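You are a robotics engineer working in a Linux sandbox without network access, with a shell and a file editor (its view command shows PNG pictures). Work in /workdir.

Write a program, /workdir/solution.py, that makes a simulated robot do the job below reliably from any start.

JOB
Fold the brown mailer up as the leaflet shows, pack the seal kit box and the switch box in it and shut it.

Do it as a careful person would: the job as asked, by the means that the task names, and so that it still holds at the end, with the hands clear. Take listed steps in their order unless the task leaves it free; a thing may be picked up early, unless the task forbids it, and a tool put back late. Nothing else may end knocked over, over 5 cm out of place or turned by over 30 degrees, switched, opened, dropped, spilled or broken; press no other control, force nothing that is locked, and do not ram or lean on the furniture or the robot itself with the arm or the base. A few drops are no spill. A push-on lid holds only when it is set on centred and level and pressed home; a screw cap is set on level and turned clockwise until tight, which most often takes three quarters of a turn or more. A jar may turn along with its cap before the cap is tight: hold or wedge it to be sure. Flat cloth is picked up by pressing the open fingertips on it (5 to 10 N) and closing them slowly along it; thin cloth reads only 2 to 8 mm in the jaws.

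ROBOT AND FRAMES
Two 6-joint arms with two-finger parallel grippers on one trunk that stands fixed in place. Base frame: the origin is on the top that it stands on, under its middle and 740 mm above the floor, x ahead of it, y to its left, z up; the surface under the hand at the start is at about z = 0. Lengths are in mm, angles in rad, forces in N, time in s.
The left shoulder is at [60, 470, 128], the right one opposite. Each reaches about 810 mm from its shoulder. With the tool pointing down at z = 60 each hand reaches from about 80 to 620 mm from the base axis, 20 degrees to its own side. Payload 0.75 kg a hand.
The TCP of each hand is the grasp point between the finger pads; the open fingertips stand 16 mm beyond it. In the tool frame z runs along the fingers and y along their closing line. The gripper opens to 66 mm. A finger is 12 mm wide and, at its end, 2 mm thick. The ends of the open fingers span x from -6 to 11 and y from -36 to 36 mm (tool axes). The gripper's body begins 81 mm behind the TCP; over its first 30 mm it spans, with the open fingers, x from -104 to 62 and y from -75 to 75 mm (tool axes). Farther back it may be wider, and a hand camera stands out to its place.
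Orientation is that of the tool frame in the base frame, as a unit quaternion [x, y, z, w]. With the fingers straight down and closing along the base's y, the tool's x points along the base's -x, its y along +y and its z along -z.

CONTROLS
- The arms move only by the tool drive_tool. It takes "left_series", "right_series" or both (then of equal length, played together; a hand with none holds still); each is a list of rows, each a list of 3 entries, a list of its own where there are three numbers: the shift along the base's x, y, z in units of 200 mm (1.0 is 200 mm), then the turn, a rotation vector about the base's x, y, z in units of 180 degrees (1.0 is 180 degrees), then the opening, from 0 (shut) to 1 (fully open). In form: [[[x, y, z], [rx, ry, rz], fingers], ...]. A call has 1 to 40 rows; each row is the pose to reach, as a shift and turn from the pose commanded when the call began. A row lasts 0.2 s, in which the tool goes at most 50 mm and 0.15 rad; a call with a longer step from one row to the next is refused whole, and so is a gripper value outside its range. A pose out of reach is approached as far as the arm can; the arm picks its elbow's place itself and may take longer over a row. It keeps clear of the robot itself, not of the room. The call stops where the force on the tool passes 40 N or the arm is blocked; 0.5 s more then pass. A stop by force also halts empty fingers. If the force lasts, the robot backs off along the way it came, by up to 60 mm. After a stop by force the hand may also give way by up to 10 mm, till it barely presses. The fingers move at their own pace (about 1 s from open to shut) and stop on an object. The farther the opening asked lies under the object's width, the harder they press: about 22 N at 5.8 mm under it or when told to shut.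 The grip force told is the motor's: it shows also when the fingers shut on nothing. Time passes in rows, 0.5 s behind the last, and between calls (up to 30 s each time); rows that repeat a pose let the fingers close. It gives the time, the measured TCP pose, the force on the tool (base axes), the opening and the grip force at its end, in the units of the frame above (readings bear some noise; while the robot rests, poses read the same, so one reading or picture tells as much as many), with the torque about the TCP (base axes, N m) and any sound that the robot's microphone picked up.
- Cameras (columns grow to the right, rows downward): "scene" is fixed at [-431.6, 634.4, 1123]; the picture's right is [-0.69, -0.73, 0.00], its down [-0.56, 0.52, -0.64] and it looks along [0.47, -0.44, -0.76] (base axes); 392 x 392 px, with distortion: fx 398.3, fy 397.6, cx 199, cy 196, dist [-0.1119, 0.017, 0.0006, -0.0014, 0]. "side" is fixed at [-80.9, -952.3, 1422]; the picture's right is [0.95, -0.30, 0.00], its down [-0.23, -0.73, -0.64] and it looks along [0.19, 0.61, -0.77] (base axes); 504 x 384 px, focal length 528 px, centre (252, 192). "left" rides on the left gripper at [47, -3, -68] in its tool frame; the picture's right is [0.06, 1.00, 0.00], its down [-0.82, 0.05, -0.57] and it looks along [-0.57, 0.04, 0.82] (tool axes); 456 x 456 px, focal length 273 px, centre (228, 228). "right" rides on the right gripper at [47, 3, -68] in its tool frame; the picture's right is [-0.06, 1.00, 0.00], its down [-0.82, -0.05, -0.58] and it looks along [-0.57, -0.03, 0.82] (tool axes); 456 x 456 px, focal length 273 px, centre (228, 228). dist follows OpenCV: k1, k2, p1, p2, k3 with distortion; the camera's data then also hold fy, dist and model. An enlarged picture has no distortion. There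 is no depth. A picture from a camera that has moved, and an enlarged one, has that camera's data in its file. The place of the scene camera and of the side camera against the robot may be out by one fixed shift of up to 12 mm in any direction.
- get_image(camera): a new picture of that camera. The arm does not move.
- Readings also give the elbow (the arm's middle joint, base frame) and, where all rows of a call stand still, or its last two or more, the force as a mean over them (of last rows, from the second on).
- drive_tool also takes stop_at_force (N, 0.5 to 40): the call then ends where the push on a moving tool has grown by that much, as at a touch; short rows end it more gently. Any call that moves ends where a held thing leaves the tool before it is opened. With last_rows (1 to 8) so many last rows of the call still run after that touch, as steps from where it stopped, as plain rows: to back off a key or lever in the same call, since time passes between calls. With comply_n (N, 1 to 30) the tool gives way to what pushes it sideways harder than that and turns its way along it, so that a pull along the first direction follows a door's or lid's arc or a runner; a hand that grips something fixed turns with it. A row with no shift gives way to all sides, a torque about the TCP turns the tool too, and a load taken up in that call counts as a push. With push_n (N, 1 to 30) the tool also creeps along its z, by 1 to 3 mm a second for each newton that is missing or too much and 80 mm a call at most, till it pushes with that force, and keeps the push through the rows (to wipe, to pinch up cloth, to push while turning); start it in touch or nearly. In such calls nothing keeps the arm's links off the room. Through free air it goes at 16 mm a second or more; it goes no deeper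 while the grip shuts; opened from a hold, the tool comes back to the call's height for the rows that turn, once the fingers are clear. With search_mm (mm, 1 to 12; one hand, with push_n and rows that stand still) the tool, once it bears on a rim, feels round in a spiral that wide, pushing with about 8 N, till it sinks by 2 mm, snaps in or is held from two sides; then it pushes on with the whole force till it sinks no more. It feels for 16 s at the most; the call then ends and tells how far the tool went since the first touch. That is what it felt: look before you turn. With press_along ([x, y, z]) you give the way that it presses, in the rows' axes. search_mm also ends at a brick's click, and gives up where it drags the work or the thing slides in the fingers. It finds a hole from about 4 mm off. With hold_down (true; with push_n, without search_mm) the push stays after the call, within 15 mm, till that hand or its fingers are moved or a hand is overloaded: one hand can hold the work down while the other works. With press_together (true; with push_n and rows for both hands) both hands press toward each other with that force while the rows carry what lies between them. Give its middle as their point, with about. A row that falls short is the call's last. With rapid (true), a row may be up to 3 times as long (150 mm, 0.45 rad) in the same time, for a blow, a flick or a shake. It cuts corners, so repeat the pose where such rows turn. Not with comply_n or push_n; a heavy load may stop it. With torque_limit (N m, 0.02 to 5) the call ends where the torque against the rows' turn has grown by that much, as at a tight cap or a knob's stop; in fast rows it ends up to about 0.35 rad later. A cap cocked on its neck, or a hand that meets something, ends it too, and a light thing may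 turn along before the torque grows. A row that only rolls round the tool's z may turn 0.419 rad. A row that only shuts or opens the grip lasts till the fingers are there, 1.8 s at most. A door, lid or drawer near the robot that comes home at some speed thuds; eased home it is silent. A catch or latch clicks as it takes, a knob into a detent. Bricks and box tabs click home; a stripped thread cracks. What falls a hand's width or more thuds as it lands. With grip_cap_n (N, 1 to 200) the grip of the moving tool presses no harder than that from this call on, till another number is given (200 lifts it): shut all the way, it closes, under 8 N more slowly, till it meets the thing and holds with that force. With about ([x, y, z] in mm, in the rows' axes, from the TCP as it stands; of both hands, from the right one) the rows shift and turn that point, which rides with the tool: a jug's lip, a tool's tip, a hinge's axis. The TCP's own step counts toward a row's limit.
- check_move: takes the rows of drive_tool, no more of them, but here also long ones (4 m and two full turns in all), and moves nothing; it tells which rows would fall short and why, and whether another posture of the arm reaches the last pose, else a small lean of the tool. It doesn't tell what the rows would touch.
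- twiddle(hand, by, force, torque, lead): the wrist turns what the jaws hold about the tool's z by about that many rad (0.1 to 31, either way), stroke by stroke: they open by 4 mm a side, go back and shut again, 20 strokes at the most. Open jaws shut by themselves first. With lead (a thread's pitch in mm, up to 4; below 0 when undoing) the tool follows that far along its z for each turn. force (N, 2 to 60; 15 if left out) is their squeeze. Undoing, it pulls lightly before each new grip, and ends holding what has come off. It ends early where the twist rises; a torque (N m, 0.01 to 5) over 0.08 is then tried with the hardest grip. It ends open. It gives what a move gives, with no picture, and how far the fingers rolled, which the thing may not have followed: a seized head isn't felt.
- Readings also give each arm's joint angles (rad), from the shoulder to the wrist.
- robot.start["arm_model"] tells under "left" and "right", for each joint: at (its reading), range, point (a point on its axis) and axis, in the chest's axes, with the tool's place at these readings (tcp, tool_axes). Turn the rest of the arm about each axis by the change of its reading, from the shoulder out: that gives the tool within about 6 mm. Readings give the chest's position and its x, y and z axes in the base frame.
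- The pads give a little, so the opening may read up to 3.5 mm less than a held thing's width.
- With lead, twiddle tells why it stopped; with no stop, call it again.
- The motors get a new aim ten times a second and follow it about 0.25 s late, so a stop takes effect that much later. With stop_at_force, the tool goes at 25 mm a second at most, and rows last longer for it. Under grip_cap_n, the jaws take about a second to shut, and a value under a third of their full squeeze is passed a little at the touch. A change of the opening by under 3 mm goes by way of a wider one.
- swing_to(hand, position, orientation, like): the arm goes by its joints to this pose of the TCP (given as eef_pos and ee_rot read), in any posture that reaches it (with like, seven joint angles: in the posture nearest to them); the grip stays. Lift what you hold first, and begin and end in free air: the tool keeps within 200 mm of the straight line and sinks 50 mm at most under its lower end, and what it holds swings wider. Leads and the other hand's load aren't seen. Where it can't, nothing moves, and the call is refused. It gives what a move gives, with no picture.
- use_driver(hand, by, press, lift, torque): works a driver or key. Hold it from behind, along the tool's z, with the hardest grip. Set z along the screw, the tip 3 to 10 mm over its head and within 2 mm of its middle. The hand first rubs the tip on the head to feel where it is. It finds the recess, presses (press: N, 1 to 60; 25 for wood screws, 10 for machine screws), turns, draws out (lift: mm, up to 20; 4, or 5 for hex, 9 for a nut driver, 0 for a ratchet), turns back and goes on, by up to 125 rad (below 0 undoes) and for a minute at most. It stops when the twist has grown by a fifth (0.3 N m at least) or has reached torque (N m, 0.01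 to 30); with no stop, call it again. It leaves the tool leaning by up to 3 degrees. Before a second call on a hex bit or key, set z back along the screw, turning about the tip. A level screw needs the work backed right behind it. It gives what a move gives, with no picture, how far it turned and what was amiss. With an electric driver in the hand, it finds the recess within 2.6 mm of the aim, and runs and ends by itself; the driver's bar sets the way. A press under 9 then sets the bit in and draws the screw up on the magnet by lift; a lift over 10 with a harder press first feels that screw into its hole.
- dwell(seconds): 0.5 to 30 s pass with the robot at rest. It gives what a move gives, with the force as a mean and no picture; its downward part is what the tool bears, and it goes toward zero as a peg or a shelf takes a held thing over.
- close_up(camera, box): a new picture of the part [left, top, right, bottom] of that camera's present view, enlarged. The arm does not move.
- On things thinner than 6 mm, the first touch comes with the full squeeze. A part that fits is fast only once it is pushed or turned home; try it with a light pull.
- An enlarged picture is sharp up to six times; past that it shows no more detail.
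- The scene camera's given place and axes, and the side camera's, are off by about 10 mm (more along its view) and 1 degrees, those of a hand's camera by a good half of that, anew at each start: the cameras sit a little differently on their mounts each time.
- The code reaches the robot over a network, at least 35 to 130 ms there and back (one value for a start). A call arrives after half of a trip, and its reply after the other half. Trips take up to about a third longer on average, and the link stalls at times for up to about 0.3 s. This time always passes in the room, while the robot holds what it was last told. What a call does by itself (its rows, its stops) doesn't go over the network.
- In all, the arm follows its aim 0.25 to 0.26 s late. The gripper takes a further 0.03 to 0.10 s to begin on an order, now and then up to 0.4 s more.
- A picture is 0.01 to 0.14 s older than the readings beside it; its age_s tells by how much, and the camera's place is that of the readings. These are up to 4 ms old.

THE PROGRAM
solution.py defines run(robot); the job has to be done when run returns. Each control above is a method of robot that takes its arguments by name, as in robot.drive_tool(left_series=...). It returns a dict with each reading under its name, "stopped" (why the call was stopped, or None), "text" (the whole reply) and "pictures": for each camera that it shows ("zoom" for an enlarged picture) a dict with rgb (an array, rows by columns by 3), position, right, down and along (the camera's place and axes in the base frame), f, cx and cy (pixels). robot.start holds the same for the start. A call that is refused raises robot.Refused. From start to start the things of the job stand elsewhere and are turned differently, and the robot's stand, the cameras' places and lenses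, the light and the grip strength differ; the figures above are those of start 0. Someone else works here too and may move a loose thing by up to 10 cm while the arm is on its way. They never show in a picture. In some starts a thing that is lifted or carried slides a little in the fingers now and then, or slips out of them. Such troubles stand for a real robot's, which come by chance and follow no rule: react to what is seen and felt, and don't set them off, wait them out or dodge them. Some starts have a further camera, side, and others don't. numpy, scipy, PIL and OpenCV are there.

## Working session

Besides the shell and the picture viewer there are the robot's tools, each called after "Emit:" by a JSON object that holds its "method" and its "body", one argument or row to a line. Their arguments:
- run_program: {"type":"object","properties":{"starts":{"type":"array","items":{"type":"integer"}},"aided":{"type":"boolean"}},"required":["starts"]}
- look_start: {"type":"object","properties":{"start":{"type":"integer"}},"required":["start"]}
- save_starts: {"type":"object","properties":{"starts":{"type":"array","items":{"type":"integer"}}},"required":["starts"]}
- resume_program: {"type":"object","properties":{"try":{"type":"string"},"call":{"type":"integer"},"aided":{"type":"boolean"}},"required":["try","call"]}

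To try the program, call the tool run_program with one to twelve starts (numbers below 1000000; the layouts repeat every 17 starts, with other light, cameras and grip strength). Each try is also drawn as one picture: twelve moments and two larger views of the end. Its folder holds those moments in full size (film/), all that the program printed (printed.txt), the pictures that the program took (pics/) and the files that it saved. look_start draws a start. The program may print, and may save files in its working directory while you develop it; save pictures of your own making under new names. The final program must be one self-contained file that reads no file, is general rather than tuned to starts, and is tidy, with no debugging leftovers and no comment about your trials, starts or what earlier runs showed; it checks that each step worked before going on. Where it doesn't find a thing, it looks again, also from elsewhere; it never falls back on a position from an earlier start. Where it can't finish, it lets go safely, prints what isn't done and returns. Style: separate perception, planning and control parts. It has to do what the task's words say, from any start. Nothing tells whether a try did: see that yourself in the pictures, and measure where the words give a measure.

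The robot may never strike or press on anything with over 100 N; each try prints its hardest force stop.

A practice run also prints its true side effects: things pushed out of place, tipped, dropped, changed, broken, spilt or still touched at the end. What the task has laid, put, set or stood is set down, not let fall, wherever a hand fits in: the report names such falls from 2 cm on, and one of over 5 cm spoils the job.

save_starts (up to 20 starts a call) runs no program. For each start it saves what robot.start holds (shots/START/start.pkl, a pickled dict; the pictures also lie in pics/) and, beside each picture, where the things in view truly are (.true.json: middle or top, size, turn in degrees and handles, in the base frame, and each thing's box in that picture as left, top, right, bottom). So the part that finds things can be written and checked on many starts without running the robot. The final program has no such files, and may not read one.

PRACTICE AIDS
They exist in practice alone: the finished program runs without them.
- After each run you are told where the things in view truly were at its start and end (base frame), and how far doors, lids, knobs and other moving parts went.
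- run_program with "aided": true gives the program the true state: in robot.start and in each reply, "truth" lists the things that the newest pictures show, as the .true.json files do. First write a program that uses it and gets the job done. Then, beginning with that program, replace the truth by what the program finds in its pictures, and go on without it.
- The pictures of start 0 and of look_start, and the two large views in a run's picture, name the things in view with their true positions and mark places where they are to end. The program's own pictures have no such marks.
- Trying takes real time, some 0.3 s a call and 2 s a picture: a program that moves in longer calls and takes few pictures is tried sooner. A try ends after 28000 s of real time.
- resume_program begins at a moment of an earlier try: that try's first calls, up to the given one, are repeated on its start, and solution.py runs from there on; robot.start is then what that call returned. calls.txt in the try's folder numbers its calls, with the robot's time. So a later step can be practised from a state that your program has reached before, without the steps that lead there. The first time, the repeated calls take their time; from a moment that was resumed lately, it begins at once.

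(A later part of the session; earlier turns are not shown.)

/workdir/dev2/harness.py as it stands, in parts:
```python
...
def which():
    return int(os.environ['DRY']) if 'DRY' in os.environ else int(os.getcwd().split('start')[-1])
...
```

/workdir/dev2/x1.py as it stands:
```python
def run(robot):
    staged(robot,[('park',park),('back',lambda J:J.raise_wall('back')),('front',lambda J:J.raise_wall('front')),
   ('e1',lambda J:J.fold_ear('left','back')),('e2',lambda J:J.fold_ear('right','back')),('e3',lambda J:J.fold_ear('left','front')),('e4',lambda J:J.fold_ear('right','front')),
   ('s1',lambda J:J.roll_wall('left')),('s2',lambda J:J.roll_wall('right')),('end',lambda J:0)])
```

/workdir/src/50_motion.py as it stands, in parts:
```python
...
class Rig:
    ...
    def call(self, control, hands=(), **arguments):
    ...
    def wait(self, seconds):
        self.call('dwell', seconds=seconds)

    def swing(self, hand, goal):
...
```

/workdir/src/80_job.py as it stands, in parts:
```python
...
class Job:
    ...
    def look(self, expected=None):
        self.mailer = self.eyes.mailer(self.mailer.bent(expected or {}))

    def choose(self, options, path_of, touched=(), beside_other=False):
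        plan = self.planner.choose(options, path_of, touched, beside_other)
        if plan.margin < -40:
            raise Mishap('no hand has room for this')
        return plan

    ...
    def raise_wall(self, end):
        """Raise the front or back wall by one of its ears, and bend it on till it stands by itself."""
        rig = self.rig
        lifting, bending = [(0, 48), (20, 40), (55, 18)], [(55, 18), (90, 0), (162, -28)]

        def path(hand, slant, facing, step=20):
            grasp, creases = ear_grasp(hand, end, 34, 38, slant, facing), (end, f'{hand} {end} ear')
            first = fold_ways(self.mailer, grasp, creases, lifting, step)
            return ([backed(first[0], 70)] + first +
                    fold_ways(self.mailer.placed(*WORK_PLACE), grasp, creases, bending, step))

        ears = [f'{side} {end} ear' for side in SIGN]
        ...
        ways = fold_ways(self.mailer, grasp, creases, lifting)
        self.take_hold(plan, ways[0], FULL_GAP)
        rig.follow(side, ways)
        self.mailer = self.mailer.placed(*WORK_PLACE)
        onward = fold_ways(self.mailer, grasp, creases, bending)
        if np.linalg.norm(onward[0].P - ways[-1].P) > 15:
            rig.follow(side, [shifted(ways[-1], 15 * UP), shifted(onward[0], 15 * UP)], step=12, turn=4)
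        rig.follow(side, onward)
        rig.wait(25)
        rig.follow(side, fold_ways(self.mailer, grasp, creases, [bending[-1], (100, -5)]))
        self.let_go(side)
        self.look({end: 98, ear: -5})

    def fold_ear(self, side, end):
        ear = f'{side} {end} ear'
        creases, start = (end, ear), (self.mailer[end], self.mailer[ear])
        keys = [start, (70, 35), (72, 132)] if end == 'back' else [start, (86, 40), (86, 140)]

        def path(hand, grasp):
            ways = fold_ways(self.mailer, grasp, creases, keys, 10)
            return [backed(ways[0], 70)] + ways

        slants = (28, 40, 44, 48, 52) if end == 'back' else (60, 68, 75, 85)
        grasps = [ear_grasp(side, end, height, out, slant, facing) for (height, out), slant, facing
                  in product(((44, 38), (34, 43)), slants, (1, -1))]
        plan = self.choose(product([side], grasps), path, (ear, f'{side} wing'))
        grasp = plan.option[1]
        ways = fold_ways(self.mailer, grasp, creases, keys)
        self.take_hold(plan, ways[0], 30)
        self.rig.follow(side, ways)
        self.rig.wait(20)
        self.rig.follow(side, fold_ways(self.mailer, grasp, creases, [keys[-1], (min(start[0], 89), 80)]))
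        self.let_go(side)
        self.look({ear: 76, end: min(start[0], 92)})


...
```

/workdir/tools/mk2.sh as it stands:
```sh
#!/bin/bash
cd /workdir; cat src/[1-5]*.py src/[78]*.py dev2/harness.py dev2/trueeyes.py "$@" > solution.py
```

View /workdir/runs/028_start4/film.png

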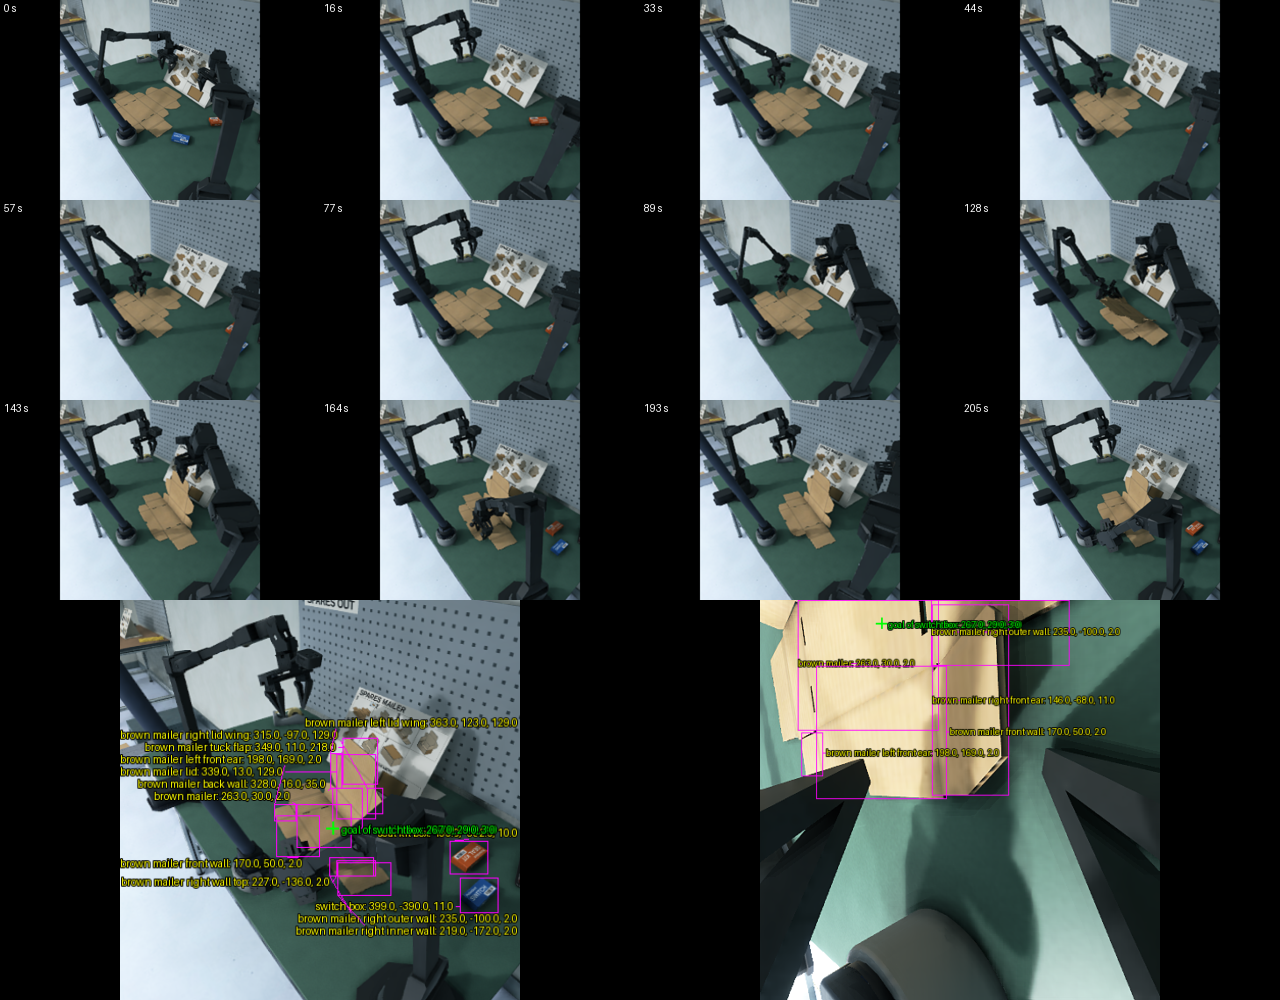

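```bash
cd /workdir; for s in 4 8 11; do awk '/#### back/,/#### front/' runs/028_start$s/log.txt | tail -16 | cut -c1-150; echo; done; awk '/#### back/,/look/' runs/028_start4/log.txt | cut -c1-100 | head -24
```

```text
50 85s sw l e1/0 F[ 0 -1 1] g65.8/0 M(162,147,4) 
51 86s dr l e1/0 F[2 0 2] g65.8/0 M(162,147,4) 
52 89s dr l e2/1 F[1 0 8] g2.4/28 M(162,141,4) lbe=45
53 91s dr l e1/1 F[ 4 -1 1] g2.4/28 M(163,142,5) ba=51 lbe=17
54 96s dr l e1/1 F[-4 2 1] g2.2/28 M(283,-3,-1) ba=47 fr=4 lbe=19 tilt6 z12
55 100s dr l e15/23 F[ 3 -2 0] g2.2/28 M(281,-4,-1) ba=138 fr=2 lbe=-18
56 103s dr l e8/3 F[4 2 9] g5.1/28 M(280,-7,-2) ba=144 rbe=-16 tilt3 z5
57 128s dw M(279,-6,-1) ba=146 lbe=-21 lfe=3 lo=3 rbe=-23 tilt3 z8
58 133s dr l e0/0 F[-3 2 1] g1.8/28 M(264,7,-13) ba=100 lbe=6 lfe=1 lo=1 lt=4 li=3 tilt7 z23
59 134s dr l e1/0 F[-4 1 1] g19.9/0 M(262,9,-12) ba=88 lbe=4 lt=1 li=1
60 136s dr l e1/0 F[ 4 -3 -2] g19.9/0 M(262,10,-12) ba=86
61 138s dr l e1/0 F[ 0 -1 0] g65.5/0 M(262,10,-12) 
62 141s sw l e1/0 F[ 0 0 -2] g65.5/0 M(262,10,-12) rbe=-11
63 143s sw l e2/0 F[ 0 1 -2] g65.5/0 M(262,10,-12) 
  look M(262,10,-12) ba=86 lbe=4 rbe=-11
#### front at call 67

44 73s sw l e0/0 F[ 1 -2 1] g66.2/0 M(134,57,8) 
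45 74s dr l e2/0 F[1 0 2] g66.2/0 M(134,57,8) 
46 76s dr l e2/1 F[1 2 7] g1.8/32 M(133,54,8) lbe=46
47 79s dr l e1/1 F[ 4 -2 0] g1.9/33 M(131,53,8) ba=51 lbe=18
48 84s dr l e2/1 F[-4 2 0] g1.8/32 M(277,1,-2) ba=48 fr=4 lbe=20 tilt5 z8
49 88s dr l e15/23 F[ 3 -1 0] g1.8/32 M(279,-1,-3) ba=138 fr=1 lbe=-17
50 90s dr l e10/3 F[ 4 2 10] g4.7/32 M(277,-3,-4) ba=145 lbe=-19 rbe=-16 tilt2 z4
51 116s dw M(275,-3,-3) ba=147 lbe=-25 lfe=4 lo=4 rbe=-27 tilt4 z9
52 120s dr l e5/1 F[-1 1 4] g2.1/32 M(267,5,-12) ba=102 lbe=4 lfe=1 lo=1 lt=6 li=2 tilt9 z27
53 123s dr l e4/1 F[0 0 0] g19.7/0 M(264,9,-12) ba=89 lt=1
54 124s dr l e1/0 F[ 4 -1 -2] g19.7/0 M(264,9,-11) 
55 126s dr l e1/0 F[1 0 0] g66.2/0 M(264,9,-11) 
56 129s sw l e2/0 F[ 1 0 -3] g66.2/0 M(264,9,-11) rbe=-13
57 131s sw l e1/0 F[ 0 0 -3] g66.2/0 M(264,9,-11) 
  look M(264,9,-11) ba=87 lbe=4 rbe=-13
#### front at call 61

53 93s dr l e2/1 F[ 4 -1 -1] g1.9/33 M(151,105,16) ba=50 lbe=18
54 97s dr l e12/1 F[-4 2 1] g1.7/34 M(273,5,-2) ba=47 fr=4 lbe=21 tilt6 z11
55 98s dr l e2/0 F[-5 2 1] g1.7/33 M(279,0,-3)  tilt6 z11
56 103s dr l e19/30 F[ 3 -3 -2] g1.6/33 M(279,-3,-2) ba=132 fr=1 lbe=-16
57 105s dr l e10/4 F[ 2 1 12] g5.0/33 M(277,-6,-3) ba=144 fr=4 tilt4 z6
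58 131s dw M(275,-5,-2) ba=148 fr=1 lbe=-28 lfe=6 lo=6 tilt7 z14
59 136s dr l e0/0 F[-4 2 0] g1.7/33 M(264,5,-12) ba=101 lbe=5 lfe=1 lo=1 lt=4 li=4 tilt9 z28
60 137s dr l e1/0 F[-4 2 1] g20.0/0 M(262,8,-12) ba=88 lbe=2 lt=1 li=1
61 138s dr l e1/0 F[ 4 -2 -1] g20.0/0 M(261,8,-11) 
62 140s dr l e2/0 F[ 4 -2 -1] g65.7/0 M(261,8,-11) 
63 142s sw l e1/0 F[ 1 -1 -3] g65.7/0 M(261,8,-11) rbe=-15
64 144s sw l e2/0 F[-4 0 -3] g65.7/0 M(261,8,-11) 
65 147s sw l e3/0 F[-4 0 -4] g65.7/0 M(261,8,-11) 
66 149s sw l e1/0 F[-2 4 -5] g65.7/0 M(261,8,-11) 
  look M(261,8,-11) ba=88 rbe=-15
#### front at call 70

#### back at call 18
  plan ('left', 40, 1) flip 0 {'shoulder': 2, 'left wing': 6, 'table': 14} 0.2s
  plan ('left', -1)  27 {} 0.0s
19 33s sw l e0/0 F[ 3 -4 0] g65.7/0 M(162,155,4) 
20 34s dr l e2/0 F[0 0 2] g62.9/0 M(162,155,4) 
21 35s dr l e2/0 F[0 0 2] g62.9/0 M(162,155,4) 
22 36s dr l e1/0 F[-1 1 16] g62.6/0 M(162,155,4) 
23 37s dr l e1/0 F[ 0 0 -4] g63.1/0 M(162,155,4) 
24 38s dr l e4/0 F[-1 1 1] g63.1/0 M(162,155,4) 
25 40s dr l e3/0 F[-5 4 16] g62.0/0 M(162,155,4) 
26 40s dr l e1/0 F[ 0 1 -4] g62.9/0 M(162,155,4) 
  probe -0.5 -1.1 level -1.6
27 42s dr l e1/0 F[0 0 4] g62.6/0 M(162,155,4) 
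28 44s dr l e0/0 F[-3 3 1] g63.3/0 M(162,152,4) 
29 44s dr l e0/0 F[-2 4 12] g63.3/0 M(162,152,4) 
30 50s dr l e0/0 F[-3 4 12] g62.6/5 M(162,152,4) 
31 53s dr l e1/1 F[-2 7 13] g60.9/3 M(162,152,4) lbe=31
32 54s dr l e1/0 F[ 1 0 -3] g66.2/0 M(162,152,4) lbe=9
33 55s dr l e0/0 F[ 0 0 -3] g66.2/0 M(162,152,4) 
34 57s dr l e1/0 F[ 0 -1 3] g62.9/0 M(162,152,4) 
35 59s dr l e0/0 F[-2 2 0] g62.9/0 M(162,149,4) 
36 59s dr l e1/0 F[ 1 -2 16] g63.1/0 M(162,148,4) 
37 65s dr l e1/0 F[ 1 0 19] g61.6/6 M(162,149,4) 
38 69s dr l e2/1 F[-2 10 14] g56.7/3 M(162,148,4) lbe=58
```

```bash
cd /workdir; python - <<'E'
s=open('src/80_job.py').read()
s=s.replace("(162, -28)]","(149, -18)]").replace("[bending[-1], (100, -5)]","[bending[-1], (90, 0)]").replace("self.look({end: 98, ear: -5})","self.look({end: 88, ear: 0})")
s=s.replace("rig.wait(25)","rig.wait(HOLD)").replace("self.rig.wait(20)","self.rig.wait(HOLD2)")
s=s.replace("if plan.margin < -40:","if plan.margin < -15:")
open('src/80_job.py','w').write(s)
s=open('src/50_motion.py').read()
s=s.replace("        self.call('dwell', seconds=seconds)\n","        for _ in range(-(-seconds // 30)):\n            self.call('dwell', seconds=min(seconds, 30))\n")
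open('src/50_motion.py','w').write(s)
s=open('dev2/x1.py').read()
s=s.replace("def run(robot):\n","def run(robot):\n    global HOLD,HOLD2; HOLD,HOLD2={4:(60,30),8:(120,30),11:(180,60)}[which()]\n")
open('dev2/x1.py','w').write(s)
E
tools/mk2.sh dev2/x1.py; python tools/dry2.py 4 | cut -c1-190 | tail -3
```

```text
  plan ('left', 1)  3 {'left inner': 8, 'front': 10, 'left top': 10} 0.0s
#### end at call 217
 time 637.7999999999996
```

Emit:
{"method": "run_program", "body": {
  "starts": [4,8,11],
  "aided": true
}}

```text
start 4: the program ran to its end; ended at 543 s after 180 calls; force stops 0; side effects: none; picture: runs/029_start4/film.png
truly, at the start (base frame, mm): brown mailer middle [162.0, 155.0, 2.0], turned -86.0 degrees; seal kit box middle [463.0, -213.0, 10.0], turned 146.0 degrees; brown mailer inside top [166.0, 155.0, 3.0], turned -86.0 degrees; switch box middle [209.0, -170.0, 11.0], turned -57.0 degrees; brown mailer lid middle [351.0, 169.0, 2.0], turned to -0.0 degrees (shut 90.0, open 0.0); brown mailer tuck flap middle [441.0, 176.0, 2.0], turned to -0.0 degrees (shut 90.0, open 0.0); brown mailer right lid wing middle [360.0, 57.0, 2.0], turned to 0.0 degrees (shut 90.0, open 0.0); mailer leaflet middle [592.0, 127.0, 133.0], turned -91.0 degrees; brown mailer left lid wing middle [343.0, 281.0, 2.0], turned to 0.0 degrees (shut 90.0, open 0.0); brown mailer back wall middle [257.0, 162.0, 2.0], turned to -0.0 degrees (shut 90.0, open 0.0); brown mailer right back ear middle [265.0, 40.0, 2.0], turned to 0.0 degrees (shut 90.0, open 0.0); brown mailer left back ear middle [247.0, 284.0, 2.0], turned to 0.0 degrees (shut 90.0, open 0.0); brown mailer right inner wall middle [177.0, -51.0, 2.0], turned to 0.0 degrees (shut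 90.0, open 0.0); brown mailer right wall top middle [175.0, -15.0, 2.0], turned to 0.0 degrees (shut 90.0, open 0.0); brown mailer right outer wall middle [172.0, 23.0, 2.0], turned to 0.0 degrees (shut 90.0, open 0.0); brown mailer left outer wall middle [152.0, 287.0, 2.0], turned to 0.0 degrees (shut 90.0, open 0.0)
truly, at the end (base frame, mm): brown mailer middle [231.0, 16.0, 2.0], turned -70.0 degrees; seal kit box middle [490.0, -300.0, 10.0], turned -180.0 degrees; brown mailer inside top [235.0, 17.0, 3.0], turned -70.0 degrees; switch box middle [399.0, -391.0, 11.0], turned 0.0 degrees; brown mailer tuck flap middle [340.0, 55.0, 213.0], turned to 0.0 degrees (shut 90.0, open 0.0); brown mailer left lid wing middle [281.0, 153.0, 126.0], turned to 0.1 degrees (shut 90.0, open 0.0); brown mailer lid middle [319.0, 48.0, 125.0], turned to 0.0 degrees (shut 90.0, open 0.0); brown mailer right lid wing middle [358.0, -58.0, 126.0], turned to 0.2 degrees (shut 90.0, open 0.0); brown mailer right front ear middle [229.0, -104.0, 36.0], turned to 52.3 degrees (shut 90.0, open 0.0); brown mailer left back ear middle [238.0, 126.0, 40.0], turned to 75.0 degrees (shut 90.0, open 0.0); brown mailer right back ear middle [308.0, -66.0, 40.0], turned to 74.3 degrees (shut 90.0, open 0.0); brown mailer left front ear middle [158.0, 102.0, 37.0], turned to 66.1 degrees (shut 90.0, open 0.0); brown mailer back wall middle [297.0, 40.0, 35.0], turned to 75.5 degrees (shut 90.0, open 0.0); brown mailer right wall top middle [289.0, -144.0, 2.0], turned to -0.1 degrees (shut 90.0, open 0.0); brown mailer right outer wall middle [277.0, -109.0, 2.0], turned to 0.1 degrees (shut 90.0, open 0.0); brown mailer right inner wall middle [302.0, -179.0, 2.0], turned to -0.1 degrees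 (shut 90.0, open 0.0)
truly, parts that move: brown mailer lid turns from 90 (shut) to 0 (open) degrees: -0 at the start, -0 to 0.1 on the way, 0 at the end; brown mailer tuck flap turns from 90 (shut) to 0 (open) degrees: -0 at the start, -0 to -0 on the way, 0 at the end; brown mailer right lid wing turns from 90 (shut) to 0 (open) degrees: 0 at the start, 0 to 0.3 on the way, 0.2 at the end; brown mailer left lid wing turns from 90 (shut) to 0 (open) degrees: 0 at the start, 0 to 0.2 on the way, 0.1 at the end; brown mailer back wall turns from 90 (shut) to 0 (open) degrees: -0 at the start, -0 to 143 on the way, 75.5 at the end; brown mailer right back ear turns from 90 (shut) to 0 (open) degrees: 0 at the start, -14.6 to 127.1 on the way, 74.3 at the end; brown mailer left back ear turns from 90 (shut) to 0 (open) degrees: 0 at the start, -16 to 127.8 on the way, 75 at the end; brown mailer right inner wall turns from 90 (shut) to 0 (open) degrees: 0 at the start, -0.1 to 0 on the way, -0.1 at the end

start 8: the program ran to its end; ended at 286 s after 101 calls; force stops 0; side effects: none; picture: runs/029_start8/film.png
truly, at the start (base frame, mm): brown mailer middle [133.0, 65.0, 2.0], turned -83.0 degrees; seal kit box middle [520.0, -277.0, 10.0], turned 65.0 degrees; brown mailer inside top [137.0, 65.0, 3.0], turned -83.0 degrees; switch box middle [172.0, -226.0, 11.0], turned 140.0 degrees; brown mailer lid middle [321.0, 88.0, 2.0], turned to 0.0 degrees (shut 90.0, open 0.0); brown mailer tuck flap middle [410.0, 99.0, 2.0], turned to -0.0 degrees (shut 90.0, open 0.0); brown mailer right lid wing middle [335.0, -24.0, 2.0], turned to 0.0 degrees (shut 90.0, open 0.0); mailer leaflet middle [556.0, 91.0, 133.0], turned -102.0 degrees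; brown mailer back wall middle [228.0, 76.0, 2.0], turned to -0.0 degrees (shut 90.0, open 0.0); brown mailer left lid wing middle [308.0, 199.0, 2.0], turned to 0.0 degrees (shut 90.0, open 0.0); brown mailer right back ear middle [241.0, -46.0, 2.0], turned to 0.0 degrees (shut 90.0, open 0.0); brown mailer left back ear middle [211.0, 198.0, 2.0], turned to 0.0 degrees (shut 90.0, open 0.0); stapler arm middle [581.0, -475.0, 41.0], turned to -0.0 degrees (shut 0.0, open 9.0); brown mailer right outer wall middle [149.0, -67.0, 2.0], turned to 0.0 degrees (shut 90.0, open 0.0); brown mailer right wall top middle [153.0, -104.0, 2.0], turned to 0.0 degrees (shut 90.0, open 0.0); brown mailer left outer wall middle [117.0, 196.0, 2.0], turned to 0.0 degrees (shut 90.0, open 0.0)
truly, at the end (base frame, mm): brown mailer middle [281.0, 8.0, 2.0], turned -96.0 degrees; seal kit box middle [520.0, -277.0, 10.0], turned 65.0 degrees; brown mailer inside top [285.0, 8.0, 3.0], turned -96.0 degrees; switch box middle [402.0, -392.0, 11.0], turned -179.0 degrees; brown mailer right front ear middle [174.0, -103.0, 4.0], turned to 4.5 degrees (shut 90.0, open 0.0); brown mailer right outer wall middle [266.0, -123.0, 2.0], turned to 0.3 degrees (shut 90.0, open 0.0); brown mailer right wall top middle [262.0, -160.0, 2.0], turned to -0.3 degrees (shut 90.0, open 0.0); brown mailer front wall middle [187.0, 19.0, 2.0], turned to -0.0 degrees (shut 90.0, open 0.0); brown mailer right inner wall middle [258.0, -197.0, 2.0], turned to -0.3 degrees (shut 90.0, open 0.0); brown mailer right back ear middle [337.0, -121.0, 33.0], turned to -5.9 degrees (shut 90.0, open 0.0); brown mailer right lid wing middle [352.0, -113.0, 128.0], turned to 0.2 degrees (shut 90.0, open 0.0);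 brown mailer back wall middle [348.0, 1.0, 35.0], turned to 80.0 degrees (shut 90.0, open 0.0); brown mailer tuck flap middle [380.0, -3.0, 216.0], turned to -0.9 degrees (shut 90.0, open 0.0); brown mailer lid middle [364.0, -1.0, 128.0], turned to 0.3 degrees (shut 90.0, open 0.0); brown mailer left lid wing middle [377.0, 111.0, 128.0], turned to 0.2 degrees (shut 90.0, open 0.0); brown mailer left front ear middle [201.0, 141.0, 2.0], turned to 1.0 degrees (shut 90.0, open 0.0)
truly, parts that move: brown mailer lid turns from 90 (shut) to 0 (open) degrees: 0 at the start, 0 to 0.3 on the way, 0.3 at the end; brown mailer tuck flap turns from 90 (shut) to 0 (open) degrees: -0 at the start, -1 to -0 on the way, -0.9 at the end; brown mailer right lid wing turns from 90 (shut) to 0 (open) degrees: 0 at the start, 0 to 0.3 on the way, 0.2 at the end; brown mailer back wall turns from 90 (shut) to 0 (open) degrees: -0 at the start, -0 to 143.5 on the way, 80 at the end; brown mailer left lid wing turns from 90 (shut) to 0 (open) degrees: 0 at the start, 0 to 0.2 on the way, 0.2 at the end; brown mailer right back ear turns from 90 (shut) to 0 (open) degrees: 0 at the start, -6 to 0.3 on the way, -5.9 at the end; brown mailer left back ear turns from 90 (shut) to 0 (open) degrees: 0 at the start, -17 to 57.9 on the way, 3.4 at the end; stapler arm turns from 0 (shut) to 9 (open) degrees: -0 at the start, -0 to -0 on the way, -0 at the end

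start 11: the program ran to its end; ended at 964 s after 224 calls; force stops 1, the hardest at 42 N; side effects: sp box is still touched; sp box left inner is still touched; picture: runs/029_start11/film.png
truly, at the start (base frame, mm): brown mailer middle [149.0, 117.0, 2.0], turned -73.0 degrees; seal kit box middle [509.0, -143.0, 10.0], turned 15.0 degrees; brown mailer inside top [153.0, 118.0, 3.0], turned -73.0 degrees; switch box middle [363.0, -149.0, 11.0], turned 144.0 degrees; brown mailer lid middle [330.0, 173.0, 2.0], turned to -0.0 degrees (shut 90.0, open 0.0); brown mailer back wall middle [240.0, 146.0, 2.0], turned to -0.0 degrees (shut 90.0, open 0.0); brown mailer tuck flap middle [416.0, 200.0, 2.0], turned to -0.0 degrees (shut 90.0, open 0.0); brown mailer left lid wing middle [297.0, 281.0, 2.0], turned to 0.0 degrees (shut 90.0, open 0.0); brown mailer right lid wing middle [364.0, 66.0, 2.0], turned to 0.0 degrees (shut 90.0, open 0.0); brown mailer left back ear middle [202.0, 262.0, 2.0], turned to 0.0 degrees (shut 90.0, open 0.0); brown mailer right back ear middle [275.0, 28.0, 2.0], turned to 0.0 degrees (shut 90.0, open 0.0); mailer leaflet middle [542.0, 269.0, 133.0], turned -80.0 degrees; brown mailer left outer wall middle [110.0, 244.0, 2.0], turned to 0.0 degrees (shut 90.0, open 0.0); brown mailer right outer wall middle [188.0, -9.0, 2.0], turned to 0.0 degrees (shut 90.0, open 0.0); brown mailer left wall top middle [98.0, 279.0, 2.0], turned to 0.0 degrees (shut 90.0, open 0.0); brown mailer right wall top middle [200.0, -45.0, 2.0], turned to 0.0 degrees (shut 90.0, open 0.0)
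truly, at the end (base frame, mm): brown mailer middle [250.0, 0.0, 2.0], turned -110.0 degrees; seal kit box middle [457.0, -130.0, 10.0], turned 12.0 degrees; brown mailer inside top [254.0, -1.0, 3.0], turned -110.0 degrees; switch box middle [400.0, -391.0, 11.0], turned 180.0 degrees; brown mailer left inner wall middle [282.0, 89.0, 68.0], turned to 31.2 degrees (shut 90.0, open 0.0); brown mailer right front ear middle [174.0, -84.0, 39.0], turned to 69.2 degrees (shut 90.0, open 0.0); brown mailer left wall top middle [294.0, 122.0, 62.0], turned to 82.5 degrees (shut 90.0, open 0.0); brown mailer front wall middle [185.0, 23.0, 34.0], turned to 76.6 degrees (shut 90.0, open 0.0); brown mailer left front ear middle [229.0, 88.0, 38.0], turned to 133.6 degrees (shut 90.0, open 0.0); brown mailer left outer wall middle [289.0, 109.0, 31.0], turned to 59.6 degrees (shut 90.0, open 0.0); brown mailer right back ear middle [254.0, -110.0, 38.0], turned to 75.3 degrees (shut 90.0, open 0.0); brown mailer right outer wall middle [206.0, -125.0, 2.0], turned to 0.3 degrees (shut 90.0, open 0.0); brown mailer left back ear middle [319.0, 58.0, 37.0], turned to 128.5 degrees (shut 90.0, open 0.0); brown mailer left lid wing middle [367.0, 78.0, 128.0], turned to 0.1 degrees (shut 90.0, open 0.0); brown mailer back wall middle [314.0, -23.0, 35.0], turned to 80.1 degrees (shut 90.0, open 0.0); brown mailer right wall top middle [193.0, -160.0, 2.0], turned to 0.7 degrees (shut 90.0, open 0.0)
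truly, parts that move: brown mailer lid turns from 90 (shut) to 0 (open) degrees: -0 at the start, -0.3 to 0.2 on the way, -0.3 at the end; brown mailer back wall turns from 90 (shut) to 0 (open) degrees: -0 at the start, -0 to 143.9 on the way, 80.1 at the end; brown mailer tuck flap turns from 90 (shut) to 0 (open) degrees: -0 at the start, -0.8 to -0 on the way, -0.4 at the end; brown mailer left lid wing turns from 90 (shut) to 0 (open) degrees: 0 at the start, 0 to 0.2 on the way, 0.1 at the end; brown mailer right lid wing turns from 90 (shut) to 0 (open) degrees: 0 at the start, 0 to 0.3 on the way, 0.2 at the end; brown mailer left back ear turns from 90 (shut) to 0 (open) degrees: 0 at the start, -18.2 to 133.5 on the way, 128.5 at the end; brown mailer right back ear turns from 90 (shut) to 0 (open) degrees: 0 at the start, -7 to 128.1 on the way, 75.3 at the end; brown mailer left outer wall turns from 90 (shut) to 0 (open) degrees: 0 at the start, -0.1 to 60.3 on the way, 59.6 at the end
```

```bash
cd /workdir; for s in 4 8 11; do grep -E "look|dw|FAIL" runs/029_start$s/log.txt | cut -c1-150; echo; done
```

```text
  look M(162,155,4) 
  look M(163,142,4) lbe=24
57 134s dw M(278,-4,-1) ba=143 lbe=-16 rbe=-14 tilt1 z4
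58 164s dw M(277,-4,-2)  tilt1 z4
  look M(274,2,-7) ba=83 lbe=3
  look M(276,-7,-5) ba=81 lbe=3 lfe=25
105 276s dw M(293,-6,1) fr=143 lfe=-16 rfe=-13 tilt1 z4
106 307s dw M(293,-6,1)  tilt1 z4
  look M(293,-1,5) ba=77 fr=85 lbe=3 lfe=4
123 367s dw M(302,-6,9) 
  look M(301,-6,9) ba=76 fr=85 lbe=75 lfe=3
139 423s dw M(308,3,4) 
  look M(308,1,4) ba=76 fr=85 lbe=75 lfe=3 rbe=74
154 477s dw M(285,-14,-9) 
  look M(284,-13,-10) ba=76 fr=84 lbe=75 lfe=66 rbe=74
169 532s dw M(230,14,20) 
  look M(231,16,20) ba=76 fr=84 lbe=75 lfe=66 rbe=74 rfe=52
FAILED no hand has room for this

  look M(133,65,7) 
  look M(133,58,7) lbe=25
51 119s dw M(275,-3,-3) ba=143 lbe=-16 tilt2 z5
52 150s dw M(274,-3,-3)  tilt3 z6
53 181s dw M(273,-3,-4)  tilt3 z7
54 211s dw M(273,-3,-4)  tilt4 z8
  look M(279,-1,-5) ba=84 lbe=4 rbe=-6
  look M(281,8,-6) ba=80 lbe=3 rbe=-6 rfe=6
FAILED the card is not between the fingers

  look M(149,117,17) 
  look M(151,108,17) lbe=20
58 136s dw M(277,-6,-2) ba=143 lbe=-16 lfe=2 lo=2 tilt2 z5
59 166s dw M(276,-6,-2)  tilt3 z7
60 197s dw M(276,-6,-2)  tilt4 z8
61 228s dw M(275,-6,-3)  tilt5 z9
62 258s dw M(275,-6,-3)  tilt5 z10
63 289s dw M(274,-6,-3)  tilt5 z11
  look M(275,-2,-6) ba=84 lbe=3 rbe=-7
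  look M(278,6,-8) ba=81 lbe=3 rbe=-7 rfe=23
115 409s dw M(292,6,-1) fr=143 lfe=-14 rfe=-16 tilt1 z4
116 440s dw M(291,6,-1)  tilt2 z5
117 470s dw M(292,6,-1)  tilt2 z6
118 501s dw M(292,6,-1)  tilt2 z6
119 532s dw M(293,6,-1)  tilt3 z7
120 562s dw M(293,6,-1)  tilt3 z7
  look M(294,-2,-6) ba=77 fr=86 lbe=3 lfe=-5 rbe=-7 rfe=3
137 620s dw M(304,-8,-1) 
138 651s dw M(304,-8,-1) 
  look M(303,-8,-1) ba=76 fr=85 lbe=75 lfe=-5 rbe=-7 rfe=3
154 707s dw M(312,-3,-5) 
155 738s dw M(312,-3,-5) 
  look M(310,-3,-6) ba=76 fr=85 lbe=75 lfe=-5 rbe=75 rfe=3
170 792s dw M(262,-14,-30) 
171 822s dw M(262,-14,-30) 
  look M(261,-17,-29) ba=76 fr=85 lbe=75 lfe=56 rbe=75 rfe=3
186 876s dw M(250,4,-19) 
187 906s dw M(250,4,-19) 
  look M(249,2,-18) ba=76 fr=85 lbe=75 lfe=56 rbe=75 rfe=69
210 950s dw M(249,2,-19) 
FAILED stopped in row 5 (left hand): the force on the tool passed its limit at 42 N (the readings are from after the stop); the commanded pose is now 
```

```bash
cd /workdir; ls; wc -l src/*.py dev2/*.py; cat src/10_geometry.py src/20_mailer.py
```

```text
cal.pkl
dev
dev2
fits.pkl
pics
runs
shots
solution.py
src
start0
tools
view
   98 src/10_geometry.py
   87 src/20_mailer.py
  133 src/30_arm.py
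  152 src/40_planner.py
  116 src/50_motion.py
   63 src/70_paths.py
  176 src/80_job.py
   99 dev2/harness.py
   30 dev2/trueeyes.py
    5 dev2/x1.py
  959 total
"""Fold a roll-end mailer, pack two boxes in it and shut it.

Parts, in order: geometry and models, planning, control, perception, the job.
Lengths are in mm. Angles are in degrees, except for joint angles (rad).
"""
from collections import namedtuple
from itertools import product

import cv2
import numpy as np
from scipy.ndimage import distance_transform_edt, map_coordinates
from scipy.optimize import least_squares
from scipy.spatial import ConvexHull, cKDTree
from scipy.spatial.transform import Rotation

# =============================================================== geometry

UP = np.array([0.0, 0.0, 1.0])
SIGN = {'left': 1.0, 'right': -1.0}
OTHER = {'left': 'right', 'right': 'left'}
END = {'back': 1.0, 'front': -1.0}


class Mishap(Exception):
    """A step did not go as planned; it may be tried again after a new look."""


def unit(v):
    v = np.asarray(v, float)
    return v / np.linalg.norm(v)


def sin(a):
    return np.sin(np.radians(a))


def cos(a):
    return np.cos(np.radians(a))


def wrapped(a, period=360.0):
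    return (a + period / 2) % period - period / 2


def rotvec(R):
    return cv2.Rodrigues(R)[0].ravel()


def rotation(v):
    return cv2.Rodrigues(np.asarray(v, float))[0]


def rot_y(a):
    c, s = np.cos(a), np.sin(a)
    return np.array([[c, 0, s], [0, 1, 0], [-s, 0, c]])


def rot_z(a):
    c, s = np.cos(a), np.sin(a)
    return np.array([[c, -s, 0], [s, c, 0], [0, 0, 1]])


def yawed(degrees):
    return rot_z(np.radians(degrees))


def aim(body, x):
    """Tool axes with the gripper's body lying toward `body` and its x axis near `x`."""
    z = -unit(body)
    x = unit(np.asarray(x, float) - z * (z @ x))
    return np.column_stack([x, np.cross(z, x), z])


def tween(keys, step):
    """The key tuples with others put between them, no two more than `step` apart."""
    keys = np.array(keys, float)
    out = [keys[0]]
    for a, b in zip(keys, keys[1:]):
        n = max(1, int(np.ceil(np.abs(b - a).max() / step)))
        out += [a + (b - a) * k / n for k in range(1, n + 1)]
    return out


def cuboid(x, y, z):
    return np.array(list(product(x, y, z)), float)


def surface_points(corners, spacing):
    """Points that cover the convex hull of the corners."""
    corners = np.array(corners, float)
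    points = []
    for a, b, c in corners[ConvexHull(corners).simplices]:
        n = int(max(np.linalg.norm(e) for e in (b - a, c - a, c - b)) / spacing) + 1
        points += [a + (b - a) * i / n + (c - a) * j / n for i in range(n + 1) for j in range(n + 1 - i)]
    points = np.array(points)
    _, keep = np.unique(np.round(points / (0.7 * spacing)), axis=0, return_index=True)
    return np.vstack([points[keep], corners])


# =============================================================== the mailer
# Its frame: u runs from the front wall toward the lid, v to the left, w up.

CARD = 3.0
WALL_U, EAR_V, LID_U, TUCK_U, WING_V = 61.5, 95.0, 129.5, 249.0, 87.0
OUTER_V, TOP_V, INNER_V, EAR_EDGE_V = 98.3, 166.3, 173.2, 152.0
Panel = namedtuple('Panel', 'parent outward crease outline')


def rectangle(u0, u1, v0, v1):
    return [(u0, v0), (u1, v0), (u1, v1), (u0, v1)]


def mirrored(outline, su, sv):
    return [(su * u, sv * v) for u, v in outline]


def symmetric(half):
    return half + mirrored(half[::-1], 1, -1)


def cut_panels():
    """The panels of the blank as they lie when it is flat; parents come first."""
    wing = [(132.5, 87), (133, 91), (138, 103), (146, 114.5), (157, 126), (170, 137), (184, 145.4),
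            (222, 145.4), (242.5, 87)]
    ear = [(65, 95), (65, 149), (67, 152), (112, 152), (126, 128), (127, 95)]
    inner = [(57, INNER_V), (57, 239), (44, 239), (43, 242), (23, 242), (22, 239)]
    panels = {
        'base': Panel(None, None, 0, rectangle(-WALL_U, WALL_U, -OUTER_V, OUTER_V)),
        'back': Panel('base', (1, 0), WALL_U, rectangle(WALL_U, LID_U, -EAR_V, EAR_V)),
        'lid': Panel('back', (1, 0), LID_U, rectangle(LID_U, TUCK_U, -WING_V, WING_V)),
        'tuck': Panel('lid', (1, 0), TUCK_U,
                      symmetric([(310, 64), (308, 72), (301, 79.5), (292, 82.3), (TUCK_U, 82.3)])),
        'front': Panel('base', (-1, 0), WALL_U, symmetric([(-WALL_U, 95), (-129, 95), (-129, 10), (-122, 7)])),
    }
    for side, s in SIGN.items():
        panels[f'{side} wing'] = Panel('lid', (0, s), WING_V, mirrored(wing, 1, s))
        for end, e in END.items():
            panels[f'{side} {end} ear'] = Panel(end, (0, s), EAR_V, mirrored(ear, e, s))
        panels[f'{side} outer'] = Panel('base', (0, s), OUTER_V, rectangle(-WALL_U, WALL_U, s * OUTER_V, s * TOP_V))
        panels[f'{side} top'] = Panel(f'{side} outer', (0, s), TOP_V, rectangle(-57.5, 57.5, s * TOP_V, s * INNER_V))
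        panels[f'{side} inner'] = Panel(f'{side} top', (0, s), INNER_V,
                                        mirrored(inner, 1, s) + mirrored(inner[::-1], -1, s))
    return panels


PANELS = cut_panels()
CREASES = [name for name in PANELS if name != 'base']


class Mailer:
    """One state of the mailer: where its base lies and how far each crease is folded."""

    def __init__(self, x, y, yaw, angles=None):
        self.x, self.y, self.yaw = float(x), float(y), float(yaw)
        self.angles = {name: float((angles or {}).get(name, 0.0)) for name in CREASES}
        self.axes = yawed(yaw)
        self._frames = {'base': (self.axes, np.array([self.x, self.y, 0.0]))}

    def __getitem__(self, crease):
        return self.angles[crease]

    def bent(self, angles):
        return Mailer(self.x, self.y, self.yaw, {**self.angles, **angles})

    def placed(self, x, y, yaw):
        return Mailer(x, y, yaw, self.angles)

    def frame(self, name):
        """Rotation and shift that take a panel from the flat blank to where it is."""
        if name not in self._frames:
            panel = PANELS[name]
            du, dv = panel.outward
            fold = rotation(np.array([dv, -du, 0.0]) * np.radians(self.angles[name]))
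            hinge = np.array([du * panel.crease, dv * panel.crease, CARD / 2])
            R, t = self.frame(panel.parent)
            self._frames[name] = (R @ fold, t + R @ (hinge - fold @ hinge))
        return self._frames[name]

    def point(self, name, u, v, w=CARD / 2):
        R, t = self.frame(name)
        return t + R @ (u, v, w)

    def at(self, u, v, w):
        return self.point('base', u, v, w)
```

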